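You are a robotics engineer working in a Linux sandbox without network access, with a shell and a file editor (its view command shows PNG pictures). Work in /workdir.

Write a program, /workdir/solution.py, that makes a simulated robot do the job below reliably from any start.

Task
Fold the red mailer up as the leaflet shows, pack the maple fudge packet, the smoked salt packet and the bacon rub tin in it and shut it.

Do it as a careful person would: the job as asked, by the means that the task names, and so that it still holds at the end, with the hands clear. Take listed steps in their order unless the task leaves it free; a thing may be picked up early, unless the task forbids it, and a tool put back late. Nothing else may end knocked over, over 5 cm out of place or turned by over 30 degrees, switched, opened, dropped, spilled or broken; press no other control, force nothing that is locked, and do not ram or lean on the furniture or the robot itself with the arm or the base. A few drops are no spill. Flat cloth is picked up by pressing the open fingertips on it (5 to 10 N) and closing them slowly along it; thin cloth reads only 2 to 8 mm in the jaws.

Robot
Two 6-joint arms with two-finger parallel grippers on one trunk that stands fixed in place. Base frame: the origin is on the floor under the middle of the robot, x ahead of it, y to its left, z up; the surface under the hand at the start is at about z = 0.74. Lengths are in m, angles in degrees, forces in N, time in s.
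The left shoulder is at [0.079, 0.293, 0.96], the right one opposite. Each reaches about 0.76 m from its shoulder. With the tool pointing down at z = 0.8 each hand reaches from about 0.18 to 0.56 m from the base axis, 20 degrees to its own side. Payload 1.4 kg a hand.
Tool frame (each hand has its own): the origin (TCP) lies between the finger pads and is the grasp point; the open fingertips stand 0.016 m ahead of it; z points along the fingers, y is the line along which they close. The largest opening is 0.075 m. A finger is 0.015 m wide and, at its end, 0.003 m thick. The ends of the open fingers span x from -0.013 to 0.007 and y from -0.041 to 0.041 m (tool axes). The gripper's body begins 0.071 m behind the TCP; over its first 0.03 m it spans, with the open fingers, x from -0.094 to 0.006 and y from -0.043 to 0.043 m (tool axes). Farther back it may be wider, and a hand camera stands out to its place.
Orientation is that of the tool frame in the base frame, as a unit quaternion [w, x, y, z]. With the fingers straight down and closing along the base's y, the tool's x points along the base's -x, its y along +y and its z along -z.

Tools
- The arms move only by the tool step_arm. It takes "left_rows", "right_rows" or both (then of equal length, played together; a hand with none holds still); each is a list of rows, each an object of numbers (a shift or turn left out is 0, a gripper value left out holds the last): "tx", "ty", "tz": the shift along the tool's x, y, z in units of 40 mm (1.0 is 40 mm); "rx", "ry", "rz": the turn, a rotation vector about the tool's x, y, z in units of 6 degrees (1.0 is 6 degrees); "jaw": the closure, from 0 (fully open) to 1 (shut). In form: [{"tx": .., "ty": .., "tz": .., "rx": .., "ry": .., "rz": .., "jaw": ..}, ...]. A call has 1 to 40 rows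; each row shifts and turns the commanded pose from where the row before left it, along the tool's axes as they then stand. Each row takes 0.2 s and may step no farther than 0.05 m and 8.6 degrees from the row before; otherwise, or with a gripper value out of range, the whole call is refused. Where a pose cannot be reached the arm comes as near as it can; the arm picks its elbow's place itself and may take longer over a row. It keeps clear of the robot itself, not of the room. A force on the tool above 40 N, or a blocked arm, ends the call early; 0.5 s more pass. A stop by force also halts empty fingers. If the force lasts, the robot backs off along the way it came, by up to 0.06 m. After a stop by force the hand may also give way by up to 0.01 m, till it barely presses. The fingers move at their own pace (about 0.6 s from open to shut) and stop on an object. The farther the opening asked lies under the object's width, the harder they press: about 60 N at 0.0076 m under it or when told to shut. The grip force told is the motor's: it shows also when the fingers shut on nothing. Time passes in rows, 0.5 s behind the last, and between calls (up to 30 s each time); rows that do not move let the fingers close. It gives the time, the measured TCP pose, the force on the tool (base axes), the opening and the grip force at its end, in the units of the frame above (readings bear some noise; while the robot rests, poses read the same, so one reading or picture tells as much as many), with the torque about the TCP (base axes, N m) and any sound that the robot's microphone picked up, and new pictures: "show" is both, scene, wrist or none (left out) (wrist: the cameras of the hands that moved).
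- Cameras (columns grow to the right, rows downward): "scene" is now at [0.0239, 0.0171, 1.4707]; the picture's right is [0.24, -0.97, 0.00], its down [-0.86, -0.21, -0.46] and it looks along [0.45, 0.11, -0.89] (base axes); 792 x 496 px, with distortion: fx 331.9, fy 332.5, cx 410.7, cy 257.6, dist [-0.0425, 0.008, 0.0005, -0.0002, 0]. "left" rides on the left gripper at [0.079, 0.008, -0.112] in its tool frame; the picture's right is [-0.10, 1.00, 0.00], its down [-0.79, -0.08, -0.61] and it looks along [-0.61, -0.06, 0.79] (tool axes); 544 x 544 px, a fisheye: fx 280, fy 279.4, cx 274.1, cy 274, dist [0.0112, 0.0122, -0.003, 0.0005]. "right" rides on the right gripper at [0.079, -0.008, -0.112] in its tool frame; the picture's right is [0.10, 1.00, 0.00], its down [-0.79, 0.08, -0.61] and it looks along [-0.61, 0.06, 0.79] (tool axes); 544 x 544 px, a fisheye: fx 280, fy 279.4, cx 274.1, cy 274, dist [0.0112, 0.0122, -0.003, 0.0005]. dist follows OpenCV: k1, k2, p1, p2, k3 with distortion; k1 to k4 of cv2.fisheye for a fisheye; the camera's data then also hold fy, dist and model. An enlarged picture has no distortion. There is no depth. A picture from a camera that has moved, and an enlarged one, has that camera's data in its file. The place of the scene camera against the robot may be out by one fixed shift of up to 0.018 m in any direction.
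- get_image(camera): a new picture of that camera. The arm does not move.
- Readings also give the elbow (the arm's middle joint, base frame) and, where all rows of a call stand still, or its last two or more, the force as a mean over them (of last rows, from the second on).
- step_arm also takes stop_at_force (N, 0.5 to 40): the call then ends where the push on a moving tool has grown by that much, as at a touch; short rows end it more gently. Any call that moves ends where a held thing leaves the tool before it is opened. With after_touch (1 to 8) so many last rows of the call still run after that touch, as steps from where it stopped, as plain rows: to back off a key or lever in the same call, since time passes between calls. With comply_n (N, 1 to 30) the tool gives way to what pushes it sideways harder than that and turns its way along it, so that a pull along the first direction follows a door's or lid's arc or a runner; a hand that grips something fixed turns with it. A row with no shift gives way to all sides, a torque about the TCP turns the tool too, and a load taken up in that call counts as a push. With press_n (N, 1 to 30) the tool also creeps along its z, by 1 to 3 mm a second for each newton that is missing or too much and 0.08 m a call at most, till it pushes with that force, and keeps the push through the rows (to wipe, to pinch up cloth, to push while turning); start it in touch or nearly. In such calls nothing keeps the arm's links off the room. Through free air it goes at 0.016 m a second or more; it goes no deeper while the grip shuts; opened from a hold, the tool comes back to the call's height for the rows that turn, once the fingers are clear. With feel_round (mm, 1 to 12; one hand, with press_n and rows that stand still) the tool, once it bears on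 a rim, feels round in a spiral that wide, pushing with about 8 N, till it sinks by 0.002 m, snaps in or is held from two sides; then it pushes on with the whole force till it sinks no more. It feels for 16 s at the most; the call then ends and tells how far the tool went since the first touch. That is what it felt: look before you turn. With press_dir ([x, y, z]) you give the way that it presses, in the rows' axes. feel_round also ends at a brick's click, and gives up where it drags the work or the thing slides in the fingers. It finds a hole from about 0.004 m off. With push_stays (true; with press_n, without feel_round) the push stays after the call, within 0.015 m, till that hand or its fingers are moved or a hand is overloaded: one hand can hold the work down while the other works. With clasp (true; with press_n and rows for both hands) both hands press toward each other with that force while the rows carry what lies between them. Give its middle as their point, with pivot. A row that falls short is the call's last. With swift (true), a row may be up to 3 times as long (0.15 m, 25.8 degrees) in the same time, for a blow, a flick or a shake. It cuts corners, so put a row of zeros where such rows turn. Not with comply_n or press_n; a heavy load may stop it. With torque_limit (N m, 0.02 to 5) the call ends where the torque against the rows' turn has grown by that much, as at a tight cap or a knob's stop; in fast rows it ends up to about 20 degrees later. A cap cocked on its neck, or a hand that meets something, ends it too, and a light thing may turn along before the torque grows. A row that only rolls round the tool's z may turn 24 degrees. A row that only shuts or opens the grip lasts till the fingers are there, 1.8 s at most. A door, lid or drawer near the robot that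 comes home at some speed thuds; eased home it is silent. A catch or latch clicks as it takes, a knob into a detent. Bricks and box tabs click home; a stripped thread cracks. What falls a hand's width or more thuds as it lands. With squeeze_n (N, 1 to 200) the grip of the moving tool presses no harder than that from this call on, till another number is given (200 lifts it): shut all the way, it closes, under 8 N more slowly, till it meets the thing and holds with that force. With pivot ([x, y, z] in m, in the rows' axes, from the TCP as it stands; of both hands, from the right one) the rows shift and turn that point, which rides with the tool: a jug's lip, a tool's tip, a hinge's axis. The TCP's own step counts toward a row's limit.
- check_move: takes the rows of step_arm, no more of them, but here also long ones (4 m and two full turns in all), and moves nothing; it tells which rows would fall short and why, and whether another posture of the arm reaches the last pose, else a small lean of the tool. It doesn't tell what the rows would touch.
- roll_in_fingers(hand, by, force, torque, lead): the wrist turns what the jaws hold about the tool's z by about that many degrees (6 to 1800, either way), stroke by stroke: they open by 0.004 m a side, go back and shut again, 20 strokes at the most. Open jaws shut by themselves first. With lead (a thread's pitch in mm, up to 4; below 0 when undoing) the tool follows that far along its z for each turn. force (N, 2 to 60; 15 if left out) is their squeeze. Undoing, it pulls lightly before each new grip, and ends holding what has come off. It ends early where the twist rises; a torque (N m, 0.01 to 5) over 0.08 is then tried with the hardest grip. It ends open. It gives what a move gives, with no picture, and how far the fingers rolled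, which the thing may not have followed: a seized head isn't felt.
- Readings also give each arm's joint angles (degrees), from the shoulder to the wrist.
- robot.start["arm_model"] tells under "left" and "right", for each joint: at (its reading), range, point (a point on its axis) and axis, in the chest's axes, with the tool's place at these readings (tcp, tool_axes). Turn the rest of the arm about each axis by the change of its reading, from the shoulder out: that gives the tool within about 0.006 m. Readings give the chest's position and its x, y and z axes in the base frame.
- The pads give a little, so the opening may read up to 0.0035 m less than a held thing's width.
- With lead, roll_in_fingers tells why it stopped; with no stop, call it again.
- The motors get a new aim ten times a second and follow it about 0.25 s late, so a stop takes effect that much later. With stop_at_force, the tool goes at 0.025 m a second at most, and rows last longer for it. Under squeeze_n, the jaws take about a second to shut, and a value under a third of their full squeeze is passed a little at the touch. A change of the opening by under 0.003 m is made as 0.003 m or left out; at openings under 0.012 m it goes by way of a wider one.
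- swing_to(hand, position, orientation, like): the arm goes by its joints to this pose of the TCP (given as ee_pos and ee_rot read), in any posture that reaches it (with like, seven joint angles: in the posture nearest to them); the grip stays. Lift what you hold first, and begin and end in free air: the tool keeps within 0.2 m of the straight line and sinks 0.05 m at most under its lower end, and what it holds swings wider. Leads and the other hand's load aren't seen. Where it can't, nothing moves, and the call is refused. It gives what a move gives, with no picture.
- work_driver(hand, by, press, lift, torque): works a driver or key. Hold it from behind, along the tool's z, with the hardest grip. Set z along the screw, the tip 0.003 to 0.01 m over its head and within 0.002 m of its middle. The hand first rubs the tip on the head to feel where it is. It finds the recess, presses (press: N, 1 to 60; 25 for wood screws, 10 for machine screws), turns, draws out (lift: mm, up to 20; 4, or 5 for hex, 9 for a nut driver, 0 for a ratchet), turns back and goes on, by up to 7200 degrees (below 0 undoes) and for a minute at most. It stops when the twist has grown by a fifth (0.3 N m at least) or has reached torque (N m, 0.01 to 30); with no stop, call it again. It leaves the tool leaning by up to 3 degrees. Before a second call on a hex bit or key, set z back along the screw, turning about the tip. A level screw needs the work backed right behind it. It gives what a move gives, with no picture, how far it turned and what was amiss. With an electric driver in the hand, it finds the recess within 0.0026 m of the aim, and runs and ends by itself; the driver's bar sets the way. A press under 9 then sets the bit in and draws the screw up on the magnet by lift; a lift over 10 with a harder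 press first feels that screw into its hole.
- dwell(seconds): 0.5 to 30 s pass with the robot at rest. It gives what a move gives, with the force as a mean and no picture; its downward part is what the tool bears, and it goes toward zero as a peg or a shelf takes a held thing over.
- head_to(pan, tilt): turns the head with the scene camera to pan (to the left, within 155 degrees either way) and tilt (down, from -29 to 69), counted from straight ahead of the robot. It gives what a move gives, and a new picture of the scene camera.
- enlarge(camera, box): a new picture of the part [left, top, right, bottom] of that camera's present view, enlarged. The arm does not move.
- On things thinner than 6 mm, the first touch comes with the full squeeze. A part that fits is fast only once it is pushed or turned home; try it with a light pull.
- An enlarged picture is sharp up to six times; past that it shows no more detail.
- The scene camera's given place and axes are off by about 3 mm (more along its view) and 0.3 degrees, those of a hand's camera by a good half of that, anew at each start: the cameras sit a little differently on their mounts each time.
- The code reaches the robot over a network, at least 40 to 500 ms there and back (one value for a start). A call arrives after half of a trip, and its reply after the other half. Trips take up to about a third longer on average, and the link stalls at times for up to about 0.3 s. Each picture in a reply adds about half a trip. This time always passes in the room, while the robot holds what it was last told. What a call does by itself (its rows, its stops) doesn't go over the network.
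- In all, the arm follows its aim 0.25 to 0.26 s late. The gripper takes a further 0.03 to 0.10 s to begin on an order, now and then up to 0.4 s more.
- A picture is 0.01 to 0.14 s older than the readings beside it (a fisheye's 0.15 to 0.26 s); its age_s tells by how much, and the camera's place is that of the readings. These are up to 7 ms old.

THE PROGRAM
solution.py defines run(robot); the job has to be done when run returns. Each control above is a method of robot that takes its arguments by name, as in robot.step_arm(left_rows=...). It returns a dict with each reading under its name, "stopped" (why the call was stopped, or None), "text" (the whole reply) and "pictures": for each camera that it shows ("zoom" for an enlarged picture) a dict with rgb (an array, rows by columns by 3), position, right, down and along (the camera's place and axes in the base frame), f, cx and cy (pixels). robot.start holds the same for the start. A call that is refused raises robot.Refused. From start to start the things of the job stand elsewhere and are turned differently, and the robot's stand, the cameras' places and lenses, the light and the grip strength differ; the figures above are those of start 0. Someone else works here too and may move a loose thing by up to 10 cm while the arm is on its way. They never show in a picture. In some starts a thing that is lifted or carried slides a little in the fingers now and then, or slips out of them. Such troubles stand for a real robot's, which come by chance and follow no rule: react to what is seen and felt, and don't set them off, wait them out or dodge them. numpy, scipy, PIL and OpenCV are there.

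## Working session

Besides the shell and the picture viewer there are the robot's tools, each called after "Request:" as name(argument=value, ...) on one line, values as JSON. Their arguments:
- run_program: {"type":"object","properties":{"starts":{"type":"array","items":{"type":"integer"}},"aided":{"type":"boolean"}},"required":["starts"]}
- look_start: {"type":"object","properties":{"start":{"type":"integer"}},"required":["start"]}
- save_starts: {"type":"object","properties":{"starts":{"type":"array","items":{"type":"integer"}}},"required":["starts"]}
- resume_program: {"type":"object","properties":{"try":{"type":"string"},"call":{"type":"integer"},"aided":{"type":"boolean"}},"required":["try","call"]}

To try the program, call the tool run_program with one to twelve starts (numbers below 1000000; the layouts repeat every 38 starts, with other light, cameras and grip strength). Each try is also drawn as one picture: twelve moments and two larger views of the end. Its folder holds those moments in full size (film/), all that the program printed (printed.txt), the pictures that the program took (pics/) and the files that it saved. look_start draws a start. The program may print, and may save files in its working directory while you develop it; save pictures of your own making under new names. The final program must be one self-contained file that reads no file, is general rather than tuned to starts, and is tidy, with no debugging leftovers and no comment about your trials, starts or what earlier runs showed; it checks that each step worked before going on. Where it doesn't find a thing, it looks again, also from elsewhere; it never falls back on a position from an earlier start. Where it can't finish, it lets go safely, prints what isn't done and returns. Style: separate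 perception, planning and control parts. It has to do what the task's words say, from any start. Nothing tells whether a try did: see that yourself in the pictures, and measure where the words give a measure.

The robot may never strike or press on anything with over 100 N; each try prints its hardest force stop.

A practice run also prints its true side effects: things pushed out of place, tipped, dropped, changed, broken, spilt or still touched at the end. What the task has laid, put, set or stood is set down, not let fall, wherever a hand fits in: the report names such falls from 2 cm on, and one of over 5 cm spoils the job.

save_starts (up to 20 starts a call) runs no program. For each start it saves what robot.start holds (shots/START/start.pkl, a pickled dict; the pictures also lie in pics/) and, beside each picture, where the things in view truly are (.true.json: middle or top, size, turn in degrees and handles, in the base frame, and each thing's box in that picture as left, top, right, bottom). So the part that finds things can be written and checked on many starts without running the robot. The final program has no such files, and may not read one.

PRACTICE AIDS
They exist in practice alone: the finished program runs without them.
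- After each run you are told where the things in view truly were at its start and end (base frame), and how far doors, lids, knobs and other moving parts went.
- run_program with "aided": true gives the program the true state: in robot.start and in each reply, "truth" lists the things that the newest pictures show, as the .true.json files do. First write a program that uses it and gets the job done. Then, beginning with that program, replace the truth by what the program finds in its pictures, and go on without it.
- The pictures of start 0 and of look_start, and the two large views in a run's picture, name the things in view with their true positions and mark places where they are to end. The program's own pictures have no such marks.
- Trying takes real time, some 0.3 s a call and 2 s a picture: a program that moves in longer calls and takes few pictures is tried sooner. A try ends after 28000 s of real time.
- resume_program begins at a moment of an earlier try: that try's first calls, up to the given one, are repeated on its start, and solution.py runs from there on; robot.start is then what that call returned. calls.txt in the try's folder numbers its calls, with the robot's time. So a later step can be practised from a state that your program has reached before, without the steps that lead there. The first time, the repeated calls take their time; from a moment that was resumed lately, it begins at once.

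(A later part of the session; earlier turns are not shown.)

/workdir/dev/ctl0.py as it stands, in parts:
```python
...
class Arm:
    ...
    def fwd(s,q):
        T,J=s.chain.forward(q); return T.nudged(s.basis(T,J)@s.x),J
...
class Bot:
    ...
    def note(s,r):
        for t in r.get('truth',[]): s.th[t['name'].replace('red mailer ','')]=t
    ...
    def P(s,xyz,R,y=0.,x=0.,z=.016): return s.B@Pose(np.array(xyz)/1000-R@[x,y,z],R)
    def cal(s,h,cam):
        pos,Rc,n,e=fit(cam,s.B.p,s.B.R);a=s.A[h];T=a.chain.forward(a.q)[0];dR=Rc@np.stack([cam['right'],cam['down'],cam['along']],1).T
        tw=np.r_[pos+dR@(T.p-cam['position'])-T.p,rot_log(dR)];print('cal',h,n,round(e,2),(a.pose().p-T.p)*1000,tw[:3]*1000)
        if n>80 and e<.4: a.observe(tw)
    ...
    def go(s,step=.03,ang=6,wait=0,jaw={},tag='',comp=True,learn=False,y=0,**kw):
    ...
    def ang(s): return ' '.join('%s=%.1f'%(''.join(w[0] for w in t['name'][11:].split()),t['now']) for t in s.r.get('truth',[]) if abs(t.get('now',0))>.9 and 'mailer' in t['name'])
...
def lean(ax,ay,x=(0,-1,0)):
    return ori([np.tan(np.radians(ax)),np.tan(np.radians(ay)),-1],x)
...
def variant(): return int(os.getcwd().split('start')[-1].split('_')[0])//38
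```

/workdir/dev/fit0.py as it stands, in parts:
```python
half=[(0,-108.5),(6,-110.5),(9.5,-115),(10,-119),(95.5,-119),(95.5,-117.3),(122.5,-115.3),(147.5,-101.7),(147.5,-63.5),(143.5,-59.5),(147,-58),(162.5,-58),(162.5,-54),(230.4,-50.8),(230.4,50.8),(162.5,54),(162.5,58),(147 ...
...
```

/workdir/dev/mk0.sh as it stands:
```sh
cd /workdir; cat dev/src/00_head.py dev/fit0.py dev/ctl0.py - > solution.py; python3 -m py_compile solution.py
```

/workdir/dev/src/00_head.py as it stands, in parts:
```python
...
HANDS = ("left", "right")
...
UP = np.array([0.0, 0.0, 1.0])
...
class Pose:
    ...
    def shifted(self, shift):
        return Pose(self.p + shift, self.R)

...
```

```bash
cd /workdir; for s in 17 55 93; do echo == $s; grep -v ^cal runs/014_start$s/log.txt | sed 's/ right//;s/  */ /g' | cut -c1-170; done
```

```text
== 17
push 10.1 tip [147.1 -86.8 0.3] goal [147. -84. -0.] dq [ 0. -0.3 0.4 -0.9 0.4 -0.2] 
unload 11.2 tip [146.9 -86.9 0.4] goal [147. -84. -0.] dq [ 0. -0.2 0.4 -0.9 0.4 -0.3] 
lift 15.2 tip [129.7 -86.9 40.4] goal [129.8 -84. 38.6] dq [ 0.1 0.3 -0.2 -0.4 0.6 -0.4] rfe=48.8
off 16.4 tip [121.5 -87.4 40.1] goal [120.9 -84. 41.4] dq [ 0.2 -0. -0.5 -0.1 0.7 -0.2] rfe=20.8
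to60 19.6 tip [131.1 -84.3 28.4] goal [123.3 -84. 31.6] dq [ 0.7 -0.1 -0.8 0.2 -0.3 0.7] rfe=49.0
off 21.9 tip [163.5 -86.6 46. ] goal [160.5 -84. 45.9] dq [ 0.2 0. -0.2 -0.6 -0.1 0.1] rfe=22.7
to90 26.3 tip [ 90.7 -81.7 40.4] goal [ 95. -84. 38.] dq [-0.3 0.2 0.5 0.2 -0. -0.3] rfe=99.7
off 28.9 tip [162.8 -87.4 44.7] goal [160.5 -84. 45.9] dq [ 0. -0.1 -0.3 -0.3 -0.2 -0.3] rfe=49.7
to90 32.3 tip [ 89.3 -82.6 38. ] goal [ 95. -84. 38.] dq [-0.4 0.1 -0. 0.9 0.3 -0.3] rfe=102.7
off 45.5 tip [163.2 -86.3 44.3] goal [160.5 -84. 45.9] dq [ 0.1 -0.2 -0.2 -0.3 -0.1 0. ] rfe=61.4
to120 49.5 tip [ 71.4 -82.1 30.4] goal [ 76. -84. 32.9] dq [-0.1 -0.3 0.1 1. 0.4 -0.2] rfe=133.1
off 52.3 tip [162.5 -87.2 45.3] goal [160.5 -84. 45.9] dq [-0.1 -0.2 -0.1 -0.6 -0.3 -0.2] rfe=68.8
to150 56.9 tip [ 61. -81.5 15.3] goal [ 62.1 -84. 19. ] dq [ 0.1 0.1 -0.9 1.8 -0.1 -0. ] rfe=161.8
off 59.9 tip [162.8 -89.1 45. ] goal [160.5 -84. 45.9] dq [-0.1 0.4 -1. 0. -0.1 -0.2] rfe=83.4
to175 65.0 tip [ 57.6 -80.7 8.9] goal [ 57.3 -84. 5. ] dq [ 0.2 0.7 -0.2 0.3 -0.3 0.1] rfe=172.0
off 68.2 tip [163.6 -88.8 45.2] goal [160.5 -84. 45.9] dq [-0.1 0.1 -0.7 -0.4 -0.4 -0.2] rfe=92.8
 {'right front ear': 92.8} [0.456, 0.002, 0.741] -93.0 0
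== 55
push 13.0 tip [ 38.4 -116.4 -2.3] goal [ 40. -118.5 0. ] dq [ 0.1 -0.3 0. 0.8 0.2 0.3] 
unload 14.3 tip [ 38.8 -115.9 -2.2] goal [ 40. -118.5 0. ] dq [ 0.2 -0.3 0. 0.7 0.2 0.3] 
lift2 15.3 tip [ 39.3 -115.4 -1.3] goal [ 40. -118.5 2.2] dq [ 0.3 -0.3 -0.2 1.2 0.3 0.5] 
 F [ 1.4 -12.2 -3.1]
lift4 16.5 tip [ 39.6 -115.1 1.7] goal [ 40. -118.3 4.3] dq [ 0.3 -0.5 0.4 0.4 0.3 0.6] fw=2.7
 F [ -0.4 -10.3 -3.9]
lift6 17.4 tip [ 40.1 -114.6 2. ] goal [ 40. -118.2 6.5] dq [ 0.4 -0.7 0.2 0.8 0.3 0.8] fw=2.8
 F [-1.7 -9.4 -5.3]
lift8 18.3 tip [ 40.8 -114.2 4. ] goal [ 40. -117.9 8.6] dq [ 0.4 -0.5 -0.2 1.1 0.2 0.9] fw=4.7
 F [-2.5 -8.2 -5.2]
 {'front wall': 5.1} [0.457, 0.001, 0.741] -92.0 0
lift10 19.9 tip [ 41.2 -113.5 4.7] goal [ 40. -117.6 10.8] dq [ 0.5 -0.8 -0.1 1.1 0.2 0.9] fw=5.3
 F [ 0.1 -9.8 -6. ]
lift12 20.9 tip [ 41.6 -112.8 6.2] goal [ 40. -117.1 12.9] dq [ 0.5 -0.8 -0.1 1.3 0.1 0.7] fw=6.8
 F [ 1.5 -11.8 -5.6]
 {'front wall': 6.9} [0.458, 0.0, 0.741] -91.0 0
lift15 22.5 tip [ 43.1 -111.6 8.3] goal [ 40. -116.4 16. ] dq [ 0.6 -0.8 -0.5 1.6 -0.2 1.1] fw=8.8
 F [-0.8 -9.4 -5.8]
lift18 23.4 tip [ 44. -110.5 8.7] goal [ 40. -115.5 19.2] dq [ 0.6 -1.1 -0.7 1.9 -0.4 1.1] fw=9.0
 F [ 1. -11.5 -5.9]
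lift21 24.4 tip [ 44.6 -109.6 9.4] goal [ 40. -114.4 22.2] dq [ 0.6 -1.2 -1.1 2.4 -0.4 1.1] fw=9.8
 F [ 0.5 -10.9 -6.8]
lift24 25.3 tip [ 45.2 -109. 13.4] goal [ 40. -113.1 25.2] dq [ 0.6 -1.2 -0.8 1.9 -0.4 1.1] fw=13.4
 F [ 3.2 -11.6 -6.6]
lift30 26.2 tip [ 48. -104.7 17.6] goal [ 40. -110.2 31. ] dq [ 0.8 -1.5 -0.8 1.8 -0.7 1.5] fw=16.6
 F [ 4.2 -11.4 -5. ]
lift36 27.2 tip [ 48.3 -103.5 21.3] goal [ 40. -106.7 36.4] dq [ 0.6 -1.5 -1.3 2. -0.7 1.3] fw=20.2
 F [ 3.6 -13.2 -3.9]
== 93
push 12.8 tip [ 42.3 -118.6 0.2] goal [ 40. -118.5 -0. ] dq [ 0.2 -0. 0. -0.4 0.1 0.3] 
unload 14.3 tip [ 42.2 -118.4 0.3] goal [ 40. -118.5 -0. ] dq [ 0.2 -0.1 0.1 -0.5 0.1 0.3] 
lift2 15.3 tip [ 41.7 -118. 1.8] goal [ 40. -118.5 2.2] dq [ 0.2 -0.3 0.3 -0.5 0.1 0.3] fw=1.1
 F [ 3.8 -9.9 -1.2]
lift4 16.4 tip [ 41.6 -117.9 2.8] goal [ 40. -118.3 4.3] dq [ 0.2 -0.4 0.3 -0.3 0.1 0.3] fw=1.7
 F [ 0.1 -5.1 -4.9]
lift6 17.5 tip [ 41.8 -117.7 3.8] goal [ 40. -118.2 6.5] dq [ 0.2 -0.6 0.4 -0.3 0.1 0.3] fw=2.7
 F [ 1.3 -6.5 -4.4]
lift8 18.6 tip [ 41.7 -117.5 5.2] goal [ 40. -117.9 8.6] dq [ 0.2 -0.6 0.2 0. 0.1 0.3] fw=3.9
 F [-0.8 -6.2 -6.1]
 {'front wall': 4.0} [0.456, 0.002, 0.741] -93.0 0
lift10 20.9 tip [ 41.9 -117.4 6.9] goal [ 40. -117.6 10.8] dq [ 0.2 -0.7 0.2 -0.1 0.1 0.2] fw=5.3
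 F [ 0.1 -5.6 -5.4]
lift12 21.9 tip [ 42.1 -117.1 8.8] goal [ 40. -117.1 12.9] dq [ 0.2 -0.7 0.1 0. 0.1 0.3] fw=7.2
 F [ 1.1 -6.2 -6.2]
 {'front wall': 7.3} [0.456, 0.002, 0.741] -93.0 0
lift15 24.2 tip [ 41.9 -116.8 11.3] goal [ 40. -116.4 16. ] dq [ 0.1 -0.7 0. 0.1 0.1 0.3] fw=9.4
 F [ 0.3 -7.3 -7.1]
lift18 25.3 tip [ 42.1 -116.8 12.7] goal [ 40. -115.5 19.2] dq [ 0.1 -0.9 -0.2 0.4 0.1 0.3] fw=10.5
 F [ 1.2 -7. -7.4]
lift21 26.4 tip [ 42.2 -116.3 14.3] goal [ 40. -114.4 22.2] dq [ 0. -0.9 -0.5 0.7 0.1 0.2] fw=11.9
 F [-0.3 -7.2 -5.8]
lift24 27.4 tip [ 31.7 -75.7 33.8] goal [ 40. -113.1 25.2] dq [ 1.3 0.7 1.6 4.3 -3.4 1.4] 
 F [-1.1 1.5 -2.8]
```

```bash
cd /workdir
sh dev/mk0.sh <<'E'
def run(robot):
    sys.stdout=open('log.txt','w',buffering=1)
    b=Bot(robot);P=b.P;v=variant()
    for h in HANDS: b.cal(h,robot.start['pictures'][h])
    RL=lean(35,-10);y=-.039;RR=lean(-4,0);o=np.array([1,0,0])
    H=np.array([95,-84,0]);r=52;N=5
    hold=np.array([-40,20,0])
    b.go(left=P(hold+UP*70,RL),right=P(H+o*(r+10)+UP*50,RR,y),jaw={'left':1},wait=2,learn=True,show='wrist')
    for h in HANDS: b.cal(h,b.r['pictures'][h])
    b.go(left=P(hold+UP*12,RL),right=P(H+o*(r+7)+UP*8,RR,y),wait=2,step=.01,learn=True,show='wrist',y=y)
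    for h in HANDS: b.cal(h,b.r['pictures'][h])
    b.go(left=(P(hold+UP*3,RL),(5,0,-25)),step=.004,wait=1)
    def arc(a,r,N,U,R=None):
        a=np.radians(a);d=o*np.cos(a)+UP*np.sin(a);t=UP*np.cos(a)-o*np.sin(a);return (P(d*r+H,RR if R is None else R,y),-d*N+t*U)
    b.go(right=[(P(H+o*(r+5),RR,y),(0,0,-4)),(P(H+o*r,RR,y),-o*N-UP*3)],step=.003,wait=1,y=y,show='wrist')
    b.go(right=arc(0,r,N,-1),wait=1,y=y)
    def off(tag):
        T=b.A['right'].fwd(b.A['right'].goal)[0]
        b.go(right=[T.shifted(UP*.015),arc(70,75,0,0),arc(35,80,0,0)],step=.03,y=y,wait=0);print(tag,b.r['clock'],b.ang())
        for w in (2,5): b.r=b.robot.dwell(seconds=w);b.note(b.r);print('   ',b.r['clock'],b.ang())
        a=b.th['right front ear']['now'];b.go(right=P(H+o*(60*np.cos(np.radians(a))+8)+UP*max(3,52*np.sin(np.radians(a))-15),RR,y),step=.015);return a
    b.go(right=[arc(a,r,N,2.5*min(1,a/10)) for a in range(3,50,3)],step=.008,tag='lift',y=y)
    T=b.A['right'].fwd(b.A['right'].goal)[0];b.go(right=T.shifted(b.B.R@o*.03),tag='off',wait=1);a=b.th['right front ear']['now']
    b.go(right=P(H+o*58+UP*3,RR,y),step=.015)
    for top,w in [((90,3),(90,5),(90,10),(90,20),(90,30),(90,30)),((150,3),(150,5),(150,10),(150,20),(150,30))][v]:
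        b.go(right=[P(H+o*52*np.cos(np.radians(k))+UP*(52*np.sin(np.radians(k))-12),RR,y) for k in np.arange(min(max(a,25),90),min(top,90)+1,8)]+[arc(k,38,0,2) for k in np.arange(90,top+1,15)],step=.015,y=y,wait=1)
        print('at',b.r['clock'],b.ang());b.r=b.robot.dwell(seconds=w);print('held',b.r['clock'],b.ang())
        a=off('off')
E
```

```text
(no output)
```

Request:
run_program(starts=[17,55], aided=true)

```text
start 17: the program ran to its end; ended at 197 s after 44 calls; force stops 0; side effects: gift box is still touched; picture: runs/015_start17/film.png
truly, at the start (base frame, m): red mailer middle [0.456, 0.002, 0.741], turned -93.0 degrees; maple fudge packet middle [0.568, 0.217, 0.749], turned 133.0 degrees; red mailer inside top [0.46, 0.002, 0.743], turned -93.0 degrees; smoked salt packet middle [0.448, 0.338, 0.749], turned -59.0 degrees; bacon rub tin middle [0.681, -0.278, 0.749], turned 152.0 degrees; red mailer right front ear middle [0.364, -0.114, 0.741], turned to -0.0 degrees (shut 90.0, open 0.0); red mailer left front ear middle [0.375, 0.126, 0.741], turned to -0.0 degrees (shut 90.0, open 0.0); red mailer left inner wall middle [0.465, 0.201, 0.741], turned to 0.0 degrees (shut 90.0, open 0.0); red mailer left wall top middle [0.464, 0.167, 0.741], turned to 0.0 degrees (shut 90.0, open 0.0); red mailer front wall middle [0.369, 0.006, 0.741], turned to 0.0 degrees (shut 90.0, open 0.0); red mailer right outer wall middle [0.45, -0.128, 0.741], turned to -0.0 degrees (shut 90.0, open 0.0); red mailer right wall top middle [0.449, -0.163, 0.741], turned to 0.0 degrees (shut 90.0, open 0.0); red mailer left outer wall middle [0.462, 0.132, 0.741], turned to -0.0 degrees (shut 90.0, open 0.0); red mailer right inner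 wall middle [0.447, -0.197, 0.741], turned to 0.0 degrees (shut 90.0, open 0.0); red mailer right back ear middle [0.537, -0.122, 0.741], turned to 0.0 degrees (shut 90.0, open 0.0); red mailer left back ear middle [0.548, 0.118, 0.741], turned to 0.0 degrees (shut 90.0, open 0.0)
truly, at the end (base frame, m): red mailer middle [0.456, 0.001, 0.741], turned -93.0 degrees; maple fudge packet middle [0.568, 0.217, 0.749], turned 133.0 degrees; red mailer inside top [0.46, 0.001, 0.743], turned -93.0 degrees; smoked salt packet middle [0.448, 0.338, 0.749], turned -59.0 degrees; bacon rub tin middle [0.681, -0.278, 0.749], turned 152.0 degrees; red mailer right front ear middle [0.365, -0.102, 0.763], turned to 58.8 degrees (shut 90.0, open 0.0); red mailer back wall middle [0.544, -0.003, 0.741], turned to 0.0 degrees (shut 90.0, open 0.0); red mailer left outer wall middle [0.462, 0.131, 0.742], turned to 0.1 degrees (shut 90.0, open 0.0); red mailer left back ear middle [0.548, 0.117, 0.742], turned to 0.1 degrees (shut 90.0, open 0.0); red mailer right outer wall middle [0.45, -0.129, 0.741], turned to 0.0 degrees (shut 90.0, open 0.0); red mailer front wall middle [0.368, 0.005, 0.742], turned to 0.4 degrees (shut 90.0, open 0.0); red mailer right wall top middle [0.448, -0.164, 0.742], turned to -0.0 degrees (shut 90.0, open 0.0); red mailer left wall top middle [0.464, 0.166, 0.742], turned to -0.0 degrees (shut 90.0, open 0.0); red mailer left front ear middle [0.375, 0.125, 0.742], turned to 0.0 degrees (shut 90.0, open 0.0); red mailer right inner wall middle [0.447, -0.198, 0.742], turned to -0.0 degrees (shut 90.0, open 0.0); red mailer left inner wall middle [0.466, 0.2, 0.742], turned to -0.0 degrees (shut 90.0, open 0.0)
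truly, parts that move: red mailer right front ear turns from 90 (shut) to 0 (open) degrees: -0 at the start, -0 to 101.2 on the way, 58.8 at the end; red mailer left front ear turns from 90 (shut) to 0 (open) degrees: -0 at the start, -0 to -0 on the way, 0 at the end; red mailer left inner wall turns from 90 (shut) to 0 (open) degrees: 0 at the start, 0 to 0 on the way, -0 at the end; red mailer left wall top turns from 90 (shut) to 0 (open) degrees: 0 at the start, 0 to 0 on the way, -0 at the end; red mailer front wall turns from 90 (shut) to 0 (open) degrees: 0 at the start, 0 to 0.4 on the way, 0.4 at the end; red mailer right outer wall turns from 90 (shut) to 0 (open) degrees: -0 at the start, -0 to -0 on the way, 0 at the end; red mailer right wall top turns from 90 (shut) to 0 (open) degrees: 0 at the start, 0 to 0 on the way, -0 at the end; red mailer left outer wall turns from 90 (shut) to 0 (open) degrees: -0 at the start, -0 to 0.1 on the way, 0.1 at the end

start 55: the program ran to its end; ended at 165 s after 38 calls; force stops 0; side effects: gift box is still touched; picture: runs/015_start55/film.png
truly, at the start (base frame, m): red mailer middle [0.456, 0.002, 0.741], turned -93.0 degrees; maple fudge packet middle [0.568, 0.217, 0.749], turned 133.0 degrees; red mailer inside top [0.46, 0.002, 0.743], turned -93.0 degrees; smoked salt packet middle [0.449, 0.338, 0.749], turned -59.0 degrees; bacon rub tin middle [0.681, -0.279, 0.749], turned 152.0 degrees; red mailer right front ear middle [0.364, -0.114, 0.741], turned to -0.0 degrees (shut 90.0, open 0.0); red mailer front wall middle [0.369, 0.006, 0.741], turned to 0.0 degrees (shut 90.0, open 0.0); red mailer right outer wall middle [0.45, -0.128, 0.741], turned to -0.0 degrees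 (shut 90.0, open 0.0); red mailer right wall top middle [0.449, -0.163, 0.741], turned to 0.0 degrees (shut 90.0, open 0.0); copper coil middle [0.379, 0.619, 0.757], turned -90.0 degrees; red mailer right inner wall middle [0.447, -0.197, 0.741], turned to 0.0 degrees (shut 90.0, open 0.0); coil rest middle [0.379, 0.619, 0.747], turned -90.0 degrees; red mailer right back ear middle [0.537, -0.122, 0.741], turned to 0.0 degrees (shut 90.0, open 0.0); red mailer left front ear middle [0.375, 0.126, 0.741], turned to -0.0 degrees (shut 90.0, open 0.0); red mailer back wall middle [0.544, -0.002, 0.741], turned to -0.0 degrees (shut 90.0, open 0.0); red mailer left outer wall middle [0.462, 0.132, 0.741], turned to -0.0 degrees (shut 90.0, open 0.0)
truly, at the end (base frame, m): red mailer middle [0.456, 0.0, 0.741], turned -93.0 degrees; maple fudge packet middle [0.568, 0.217, 0.749], turned 133.0 degrees; red mailer inside top [0.46, -0.001, 0.743], turned -93.0 degrees; smoked salt packet middle [0.449, 0.338, 0.749], turned -59.0 degrees; bacon rub tin middle [0.681, -0.279, 0.749], turned 152.0 degrees; red mailer right front ear middle [0.365, -0.089, 0.766], turned to 95.3 degrees (shut 90.0, open 0.0); red mailer front wall middle [0.368, 0.004, 0.742], turned to 0.0 degrees (shut 90.0, open 0.0); red mailer left outer wall middle [0.462, 0.13, 0.742], turned to 0.1 degrees (shut 90.0, open 0.0); red mailer back wall middle [0.544, -0.005, 0.741], turned to 0.0 degrees (shut 90.0, open 0.0); red mailer left back ear middle [0.548, 0.115, 0.742], turned to 0.1 degrees (shut 90.0, open 0.0); red mailer left wall top middle [0.464, 0.164, 0.742], turned to -0.0 degrees (shut 90.0, open 0.0); red mailer right outer wall middle [0.45, -0.13, 0.741], turned to 0.0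 degrees (shut 90.0, open 0.0); red mailer left front ear middle [0.375, 0.124, 0.742], turned to 0.0 degrees (shut 90.0, open 0.0); red mailer right wall top middle [0.448, -0.165, 0.742], turned to -0.0 degrees (shut 90.0, open 0.0); red mailer left inner wall middle [0.466, 0.199, 0.742], turned to -0.0 degrees (shut 90.0, open 0.0); red mailer lid middle [0.63, -0.009, 0.742], turned to -0.0 degrees (shut 90.0, open 0.0)
truly, parts that move: red mailer right front ear turns from 90 (shut) to 0 (open) degrees: -0 at the start, -0 to 158.9 on the way, 95.3 at the end; red mailer front wall turns from 90 (shut) to 0 (open) degrees: 0 at the start, 0 to 0 on the way, 0 at the end; red mailer right outer wall turns from 90 (shut) to 0 (open) degrees: -0 at the start, -0 to -0 on the way, 0 at the end; red mailer right wall top turns from 90 (shut) to 0 (open) degrees: 0 at the start, 0 to 0 on the way, -0 at the end; red mailer right inner wall turns from 90 (shut) to 0 (open) degrees: 0 at the start, 0 to 0 on the way, -0 at the end; red mailer right back ear turns from 90 (shut) to 0 (open) degrees: 0 at the start, 0 to 0 on the way, 0 at the end; red mailer left front ear turns from 90 (shut) to 0 (open) degrees: -0 at the start, -0 to -0 on the way, 0 at the end; red mailer back wall turns from 90 (shut) to 0 (open) degrees: -0 at the start, -0 to -0 on the way, 0 at the end
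```

```bash
cd /workdir; for s in 17 55; do echo == $s; grep -v ^cal runs/015_start$s/log.txt | sed 's/ right//;s/  */ /g' | cut -c1-170 | tr '\n' '|' | sed 's/|at/\nat/g'; echo; done
```

```text
== 17
lift 15.0 tip [129.9 -84.8 40.2] goal [129.8 -84. 38.6] dq [ 0.2 0.5 -0.4 0.1 0.5 -0.1] rfe=48.6|off 16.2 tip [120.8 -85.8 40.2] goal [120.9 -84. 41.4] dq [ 0.2 -0. -0.4 0.2 0.7 -0.3] rfe=20.1
at 20.2 rfe=88.1|held 23.7 rfe=89.1|off 25.3 rfe=48.9| 27.9 rfe=48.9| 33.5 rfe=48.9
at 36.7 rfe=93.9|held 42.3 rfe=95.5|off 43.9 rfe=54.7| 46.5 rfe=54.7| 52.0 rfe=54.7
at 55.0 rfe=98.9|held 65.6 rfe=101.2|off 67.2 rfe=58.8| 69.8 rfe=58.8| 75.3 rfe=58.8
at 78.5 rfe=91.2|held 99.1 rfe=95.1|off 100.7 rfe=58.8| 103.3 rfe=58.8| 108.9 rfe=58.8
at 112.1 rfe=92.5|held 142.7 rfe=96.2|off 144.3 rfe=58.8| 146.9 rfe=58.8| 152.4 rfe=58.8
at 155.6 rfe=93.1|held 186.2 rfe=97.5|off 187.8 rfe=58.8| 190.4 rfe=58.8| 196.0 rfe=58.8|
== 55
lift 17.8 tip [125.9 -85.6 39.3] goal [129.8 -84. 38.6] dq [-0.2 0. 0.2 -0.1 0.8 -0.3] rfe=48.5|off 19.2 tip [120.2 -86. 40.4] goal [120.9 -84. 41.4] dq [ 0.3 0. -0.5 0.3 1. -0.4] rfe=20.2
at 24.3 rfe=152.1|held 28.0 rfe=152.9|off 30.0 rfe=87.7| 32.7 rfe=87.7| 38.4 rfe=87.7
at 42.1 rfe=156.0|held 47.8 rfe=157.1|off 49.7 rfe=93.5| 52.5 rfe=93.5| 58.2 rfe=93.5
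at 62.0 rfe=155.3|held 72.8 rfe=156.7|off 74.7 rfe=93.7| 77.4 rfe=93.7| 83.2 rfe=93.7
at 87.1 rfe=156.8|held 107.8 rfe=158.4|off 109.7 rfe=95.0| 112.5 rfe=95.0| 118.3 rfe=95.0
at 122.2 rfe=156.3|held 152.9 rfe=158.9|off 154.9 rfe=95.3| 157.7 rfe=95.3| 163.4 rfe=95.3|
```

```bash
cd /workdir
python3 - <<'E'
import pickle,numpy as np
np.set_printoptions(precision=4,suppress=True,linewidth=200)
s=pickle.load(open('shots/17/start.pkl','rb'))
m=s['arm_model']['right']
for k,v in m.items(): print(k,np.array(v).tolist())
print([k for k in s]); print({k:v for k,v in s['pictures']['left'].items() if k!='rgb'})
am,log=pickle.load(open('runs/011_start93/s.pkl','rb'))
import re
seen=set()
for _,r in log:
    t=r['text'].split('\n')[0][:400]
    k=re.sub(r'[\d.]+','#',t)
    if k not in seen: seen.add(k);print(t)
print(log[0][1]['text'][:1500])
E
```

```text
at [29.93, 13.99, 0.0, 85.97, 80.0, 89.27, 29.22]
range [[-148.0, 173.0], [-88.0, 118.0], [0.0, 0.0], [2.0, 175.0], [-88.0, 88.0], [2.0, 178.0], [-118.0, 118.0]]
point [[0.06, -0.3, -0.0409], [0.0773, -0.29, 0.0], [0.0773, -0.29, 0.0], [0.1326, -0.2582, 0.2562], [0.3507, -0.1326, 0.2729], [0.385, -0.1129, 0.199], [0.3506, -0.1322, 0.1636]]
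axis [[0.0, 0.0, 1.0], [-0.499, 0.8666, 0.0], [0.0, 0.0, 0.0], [-0.499, 0.8666, 0.0], [-0.499, 0.8666, 0.0], [-0.8666, -0.499, -0.0008], [-0.0056, 0.0115, -0.9999]]
slides [False, False, False, False, False, False, False]
tcp [0.3059, -0.1312, 0.0329]
tool_axes [[-0.9999, -0.0124, 0.0055], [-0.0123, 0.9999, 0.0116], [-0.0056, 0.0115, -0.9999]]
['stopped', 'text', 'clock', 'left_ee_pos', 'left_ee_rot', 'left_contact_force', 'left_wrist_torque', 'left_width', 'left_grip_force', 'left_joint angles', 'left_elbow', 'right_ee_pos', 'right_ee_rot', 'right_contact_force', 'right_wrist_torque', 'right_width', 'right_grip_force', 'right_joint angles', 'right_elbow', 'chest position', 'chest axes', 'head pan, tilt', 'pictures', 'arm_model']
{'position': array([0.2529, 0.2242, 1.1024]), 'right': array([0.105 , 0.9944, 0.0115]), 'down': array([ 0.7774, -0.0893,  0.6226]), 'along': array([ 0.6201, -0.0564, -0.7825]), 'f': 280.0, 'cx': 274.1, 'cy': 274.0, 'fy': 279.4, 'dist': array([ 0.0112,  0.0122, -0.003 ,  0.0005]), 'model': 'fisheye', 'age_s': 0.222}
clock: 4.5
clock: 4.5
left_ee_pos: [0.4577, 0.0628, 0.8205]
left_ee_rot: [-0.068, 0.065, 0.951, -0.296]
left_contact_force: [-10.8, 3.1, 0.8]
left_mean force: [-10.77, 2.26, 0.94]
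left_wrist_torque: [0.05, -0.12, 0.04]
left_width: 0.0
left_grip_force: 44.3
left_joint angles: [18.0, 59.9, 0.0, 59.0, 60.3, 54.6, 10.4]
left_elbow: [0.2961, 0.223, 1.0919]
right_ee_pos: [0.3423, -0.0656, 0.8152]
right_ee_rot: [0.213, -0.641, 0.681, -0.283]
right_contact_force: [0.9, 1.4, 1.8]
right_mean force: [1.13, -0.11, 2.82]
right_wrist_torque: [0.04, 0.16, -0.01]
right_width: 0.0749
right_grip_force: 0.0
right_joint angles: [59.1, 29.5, 0.0, 120.7, 12.3, 128.2, -33.5]
right_elbow: [0.1369, -0.171, 1.1902]
left joints allow a turn about the tool's z of: [130.0, -110.0]
right joints allow a turn about the tool's z of: [160.0, -80.0]
chest position: [-0.0002, 0.0, 0.9602]
chest axes: [[1.0, 0.0, 0.0], [0.0, 1.0, 0.0], [0.0, 0.0, 1.0]]
head pan, tilt: [6.3, 54.8]
```

```bash
cd /workdir; python3 - <<'E'
import pickle,re,glob
seen=set()
for f in glob.glob('runs/01*/s.pkl'):
    am,log=pickle.load(open(f,'rb'))
    for _,r in log:
        for t in r['text'].split('\n'):
            k=re.sub(r'[-\d.]+','#',t)
            if k not in seen and not re.match(r'(left|right)[_ ]|clock|chest|truth',t): seen.add(k);print(f[5:18],t[:300])
am,log=pickle.load(open('runs/011_start93/s.pkl','rb'))
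print([r['head pan, tilt'] for _,r in log][:8])
E
grep -h -i -E "short|reach|miss" runs/013_start131/calls.txt | head -5; head -8 runs/013_start131/calls.txt | cut -c1-200
```

```text
011_start93/s head pan, tilt: [6.3, 54.8]
011_start93/s stops so far: 1, the hardest at 40 N
011_start93/s stopped in row 6 (right hand): the force on the tool passed its limit at 40 N (the readings are from after the stop); the commanded pose is now the measured one
011_start131/ the right wrist leant on something, up to 8 N
[[6.3, 54.8], [6.3, 54.8], [6.3, 54.8], [6.3, 54.8], [6.3, 54.8], [6.3, 54.8], [6.3, 54.8], [6.3, 54.8]]
1 3.9 s step_arm
2 6.7 s step_arm
3 10.0 s step_arm
4 14.7 s step_arm
5 16.3 s step_arm
6 17.7 s step_arm
7 21.7 s step_arm
8 23.8 s step_arm
```

```bash
cd /workdir; mkdir -p dev/old; cp dev/src/00_head.py dev/old/head_m.py; sed -i 's#dev/src/00_head.py#dev/old/head_m.py#' dev/mk0.sh
cat > dev/src/00_head.py <<'E'
"""Folds the red mailer, packs the two packets and the tin in it and shuts it.

Lengths are in millimetres, angles in degrees and forces in newtons. The world frame is the
robot's base frame, lifted to the table top. The mailer's frame lies under the middle of its
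bottom, with x to the right, y toward the lid and z up. A hand's frame is the tool frame, moved
to the ends of the fingers.
"""
import cv2
import numpy as np
from scipy.spatial.transform import Rotation

HANDS = ("left", "right")
TABLE_HEIGHT = 740.0
X, Y, Z = np.eye(3)


class Failure(Exception):
    """A step of the job could not be done."""


# ==========================================================================================
# Geometry
# ==========================================================================================

def vec(*values):
    return np.array(values, float)


def norm(v):
    return float(np.linalg.norm(v))


def unit(v):
    return np.asarray(v, float) / norm(v)


def sin(degrees):
    return np.sin(np.radians(degrees))


def cos(degrees):
    return np.cos(np.radians(degrees))


def wrap(degrees):
    return (degrees + 180.0) % 360.0 - 180.0


def bearing(v):
    return float(np.degrees(np.arctan2(v[1], v[0])))


def cross(a, b):
    return a[..., [1, 2, 0]] * b[..., [2, 0, 1]] - a[..., [2, 0, 1]] * b[..., [1, 2, 0]]


def skew(v):
    return np.array([[0.0, -v[2], v[1]], [v[2], 0.0, -v[0]], [-v[1], v[0], 0.0]])


def rot_exp(w):
    """Rotation matrix of a rotation vector in radians."""
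    angle = float(np.sqrt(w[0] * w[0] + w[1] * w[1] + w[2] * w[2]))
    if angle < 1e-12:
        return np.eye(3)
    k = skew(np.asarray(w) / angle)
    return np.eye(3) + np.sin(angle) * k + (1 - np.cos(angle)) * (k @ k)


def rot_log(R):
    """Rotation vector in radians of a rotation matrix."""
    v = np.array([R[2, 1] - R[1, 2], R[0, 2] - R[2, 0], R[1, 0] - R[0, 1]]) / 2
    sine, cosine = norm(v), (np.trace(R) - 1) / 2
    if cosine < -0.99:
        return Rotation.from_matrix(R).as_rotvec()
    return v if sine < 1e-9 else v * np.arctan2(sine, cosine) / sine


def turn(axis, degrees):
    return rot_exp(unit(axis) * np.radians(degrees))


def world_point(metres):
    """A point given in the robot's base frame, in the world frame."""
    return np.asarray(metres, float) * 1000 - TABLE_HEIGHT * Z


class Pose:
    """A rigid frame: origin p and axes R."""

    def __init__(self, p=(0, 0, 0), R=None):
        self.p = np.asarray(p, float)
        self.R = np.eye(3) if R is None else R

    @staticmethod
    def flat(x, y, yaw):
        return Pose((x, y, 0), turn(Z, yaw))

    @staticmethod
    def hinged(point, axis, degrees):
        """The motion that turns about an axis through a point."""
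        R = turn(axis, degrees)
        return Pose(point - R @ point, R)

    @property
    def yaw(self):
        return bearing(self.R[:, 0])

    def __matmul__(self, other):
        return Pose(self.p + self.R @ other.p, self.R @ other.R)

    def __call__(self, points):
        return np.asarray(points, float) @ self.R.T + self.p

    def inverse(self):
        return Pose(-self.R.T @ self.p, self.R.T)

    def shifted(self, shift):
        return Pose(self.p + shift, self.R)

    def nudged(self, twist):
        """Shifted by twist[:3] and turned about its own origin by twist[3:] (radians)."""
        return Pose(self.p + twist[:3], rot_exp(twist[3:]) @ self.R)

    def twist_to(self, other):
        return np.r_[other.p - self.p, rot_log(other.R @ self.R.T)]


E
cat > dev/src/10_model.py <<'E'
# ==========================================================================================
# Models of the mailer and of the robot
# ==========================================================================================

CARD = 2.6
LEFT, RIGHT = -1, 1
SIDE_NAME = {LEFT: "left", RIGHT: "right"}


class Panel:
    """A stiff part of the blank: its outline as it lies flat, and the crease that carries it."""

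    def __init__(self, parent, hinge, outward, outline):
        self.parent = parent
        self.hinge = vec(*hinge, CARD / 2)
        self.outward = vec(*outward, 0)
        self.axis = cross(self.outward, Z)
        outline = np.array(outline, float)
        if np.sum(outline[:, 0] * np.roll(outline[:, 1], -1) - outline[:, 1] * np.roll(outline[:, 0], -1)) < 0:
            outline = outline[::-1]
        self.outline = np.c_[outline, np.full(len(outline), CARD / 2)]


def mailer_panels():
    """The panels of the blank, each after the one that it hangs on."""
    def across(half):
        return half + [(-x, y) for x, y in half[::-1] if x]

    def along(half):
        return half + [(x, -y) for x, y in half[::-1]]

    panels = {
        "bottom": Panel(None, (0, 0), (1, 0), across([(98.3, -56.5), (98.3, 56.5)])),
        "front wall": Panel("bottom", (0, -56.5), (0, -1), across(
            [(0, -108.5), (6, -110.5), (9.5, -115), (10, -119), (95.3, -119), (95.3, -56.5)])),
        "back wall": Panel("bottom", (0, 56.5), (0, 1), across([(95.3, 56.5), (95.3, 119.6)])),
        "lid": Panel("back wall", (0, 119.6), (0, 1), across([(87.6, 119.6), (87.6, 229.3)])),
        "tuck flap": Panel("lid", (0, 229.3), (0, 1), across(
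            [(82.7, 229.3), (82.7, 263), (81, 271.5), (76.3, 278.7), (69, 283.5), (60.7, 285.2)])),
    }
    ear = [(95, 59.5), (143.5, 59.5), (147.5, 63.5), (147.5, 101.7), (122.5, 115.3), (95, 117.3)]
    wing = [(87.3, 121.5), (97, 123), (106, 127.5), (115, 134), (124, 143.5), (141.3, 168),
            (141.3, 203), (87.3, 222)]
    right_half = {
        "front ear": ("front wall", (95, -88), [(x, -y) for x, y in ear]),
        "back ear": ("back wall", (95, 88), ear),
        "outer wall": ("bottom", (98.3, 0), along([(98.3, 58), (161.4, 58)])),
        "wall top": ("outer wall", (161.4, 0), along([(161.4, 54), (168.1, 54)])),
        "inner wall": ("wall top", (168.1, 0), along([(168.1, 53.7), (230.4, 50.8)])),
        "lid wing": ("lid", (87.3, 175), wing),
    }
    for side, prefix in SIDE_NAME.items():
        for name, (parent, hinge, outline) in right_half.items():
            parent = f"{prefix} {parent}" if parent in right_half else parent
            panels[f"{prefix} {name}"] = Panel(parent, (side * hinge[0], hinge[1]), (side, 0),
                                               [(side * x, y) for x, y in outline])
    return panels


PANELS = mailer_panels()
CREASES = [name for name in PANELS if name != "bottom"]


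def part(side, name):
    return f"{SIDE_NAME[side]} {name}"


def fold(angles):
    """For each panel, the motion that takes it from the flat blank to its folded place."""
    motions = {"bottom": Pose()}
    for name in CREASES:
        panel, angle = PANELS[name], angles.get(name, 0.0)
        motions[name] = motions[panel.parent]
        if angle:
            motions[name] = motions[name] @ Pose.hinged(panel.hinge, panel.axis, angle)
    return motions


class Chain:
    """Kinematics of one arm as its motors read it. Joint angles are in radians."""

    JOINTS = [0, 1, 3, 4, 5, 6]
    FINGER_END = 16.0

    def __init__(self, model, chest):
        self.q0 = np.radians(model["at"])[self.JOINTS]
        self.limits = np.radians(model["range"])[self.JOINTS]
        self.points = chest(np.array(model["point"])[self.JOINTS] * 1000)
        self.axes = np.array([chest.R @ unit(model["axis"][i]) for i in self.JOINTS])
        axes = Rotation.from_matrix(np.array(model["tool_axes"]).T).as_matrix()
        self.hand = chest @ Pose(np.array(model["tcp"]) * 1000, axes) @ Pose(self.FINGER_END * Z)
        self._k = np.array([skew(axis) for axis in self.axes])
        self._kk = self._k @ self._k

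    def links(self, q):
        """The hand's pose, and a point on each joint's axis with the axis itself."""
        d = (q - self.q0)[:, None, None]
        turns = np.eye(3) + np.sin(d) * self._k + (1 - np.cos(d)) * self._kk
        R, t = np.eye(3), np.zeros(3)
        axes, points = np.empty((6, 3)), np.empty((6, 3))
        for i in range(6):
            axes[i], points[i] = R @ self.axes[i], R @ self.points[i] + t
            R = R @ turns[i]
            t = points[i] - R @ self.points[i]
        return Pose(t, R) @ self.hand, points, axes

    def forward(self, q):
        """The hand's pose and its Jacobian."""
        hand, points, axes = self.links(q)
        return hand, np.vstack([cross(axes, hand.p - points).T, axes.T])

    def inverse(self, goal, q, forward=None, margin=0.0):
        """The joint angles that come nearest to the goal from the guess q, and the miss."""
        forward = forward or self.forward
        weight = vec(1, 1, 1, 100, 100, 100)
        low, high = self.limits[:, 0] + margin, self.limits[:, 1] - margin
        q = np.clip(q, low, high)
        for _ in range(40):
            hand, J = forward(q)
            error, J = hand.twist_to(goal) * weight, J * weight[:, None]
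            slope = J.T @ error
            J = J * ~((q <= low) & (slope < 0) | (q >= high) & (slope > 0))
            step = np.linalg.solve(J.T @ J + (10 + 2 * norm(error)) * np.eye(6), J.T @ error)
            size = np.abs(step).max()
            if size < 2e-5:
                break
            q = np.clip(q + step * min(1.0, 0.4 / size), low, high)
        return q, norm(error)

    def guess(self, goal):
        """An elbow-up posture from which the inverse kinematics find the goal."""
        azimuth = np.radians(bearing(goal.p - self.points[0]))
        if self.axes[0][2] < 0:
            azimuth = -azimuth
        return np.r_[azimuth, np.radians([40, 85, 55, 90, 0])]


E
python3 - <<'E'
import pickle,numpy as np
s=pickle.load(open('shots/17/start.pkl','rb'))
m=s['arm_model']['left']
for k,v in m.items(): print(k,np.array(v).tolist())
E
```

```text
at [14.94, 11.49, 0.0, 89.22, 78.62, 90.74, 14.55]
range [[-148.0, 173.0], [-88.0, 118.0], [0.0, 0.0], [2.0, 175.0], [-88.0, 88.0], [2.0, 178.0], [-118.0, 118.0]]
point [[0.06, 0.3, -0.0409], [0.0793, 0.2948, 0.0], [0.0793, 0.2948, 0.0], [0.1301, 0.2813, 0.2587], [0.3735, 0.2163, 0.2721], [0.4125, 0.2059, 0.1986], [0.3749, 0.2164, 0.1629]]
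axis [[0.0, 0.0, -1.0], [0.2578, 0.9662, 0.0], [0.0, 0.0, 0.0], [0.2578, 0.9662, 0.0], [0.2578, 0.9662, 0.0], [0.9661, -0.2578, 0.0117], [-0.0147, -0.0095, 0.9998]]
slides [False, False, False, False, False, False, False]
tcp [0.3328, 0.218, 0.0312]
tool_axes [[-0.9999, 0.0069, -0.0146], [0.0067, 0.9999, 0.0096], [0.0147, 0.0095, -0.9998]]
```

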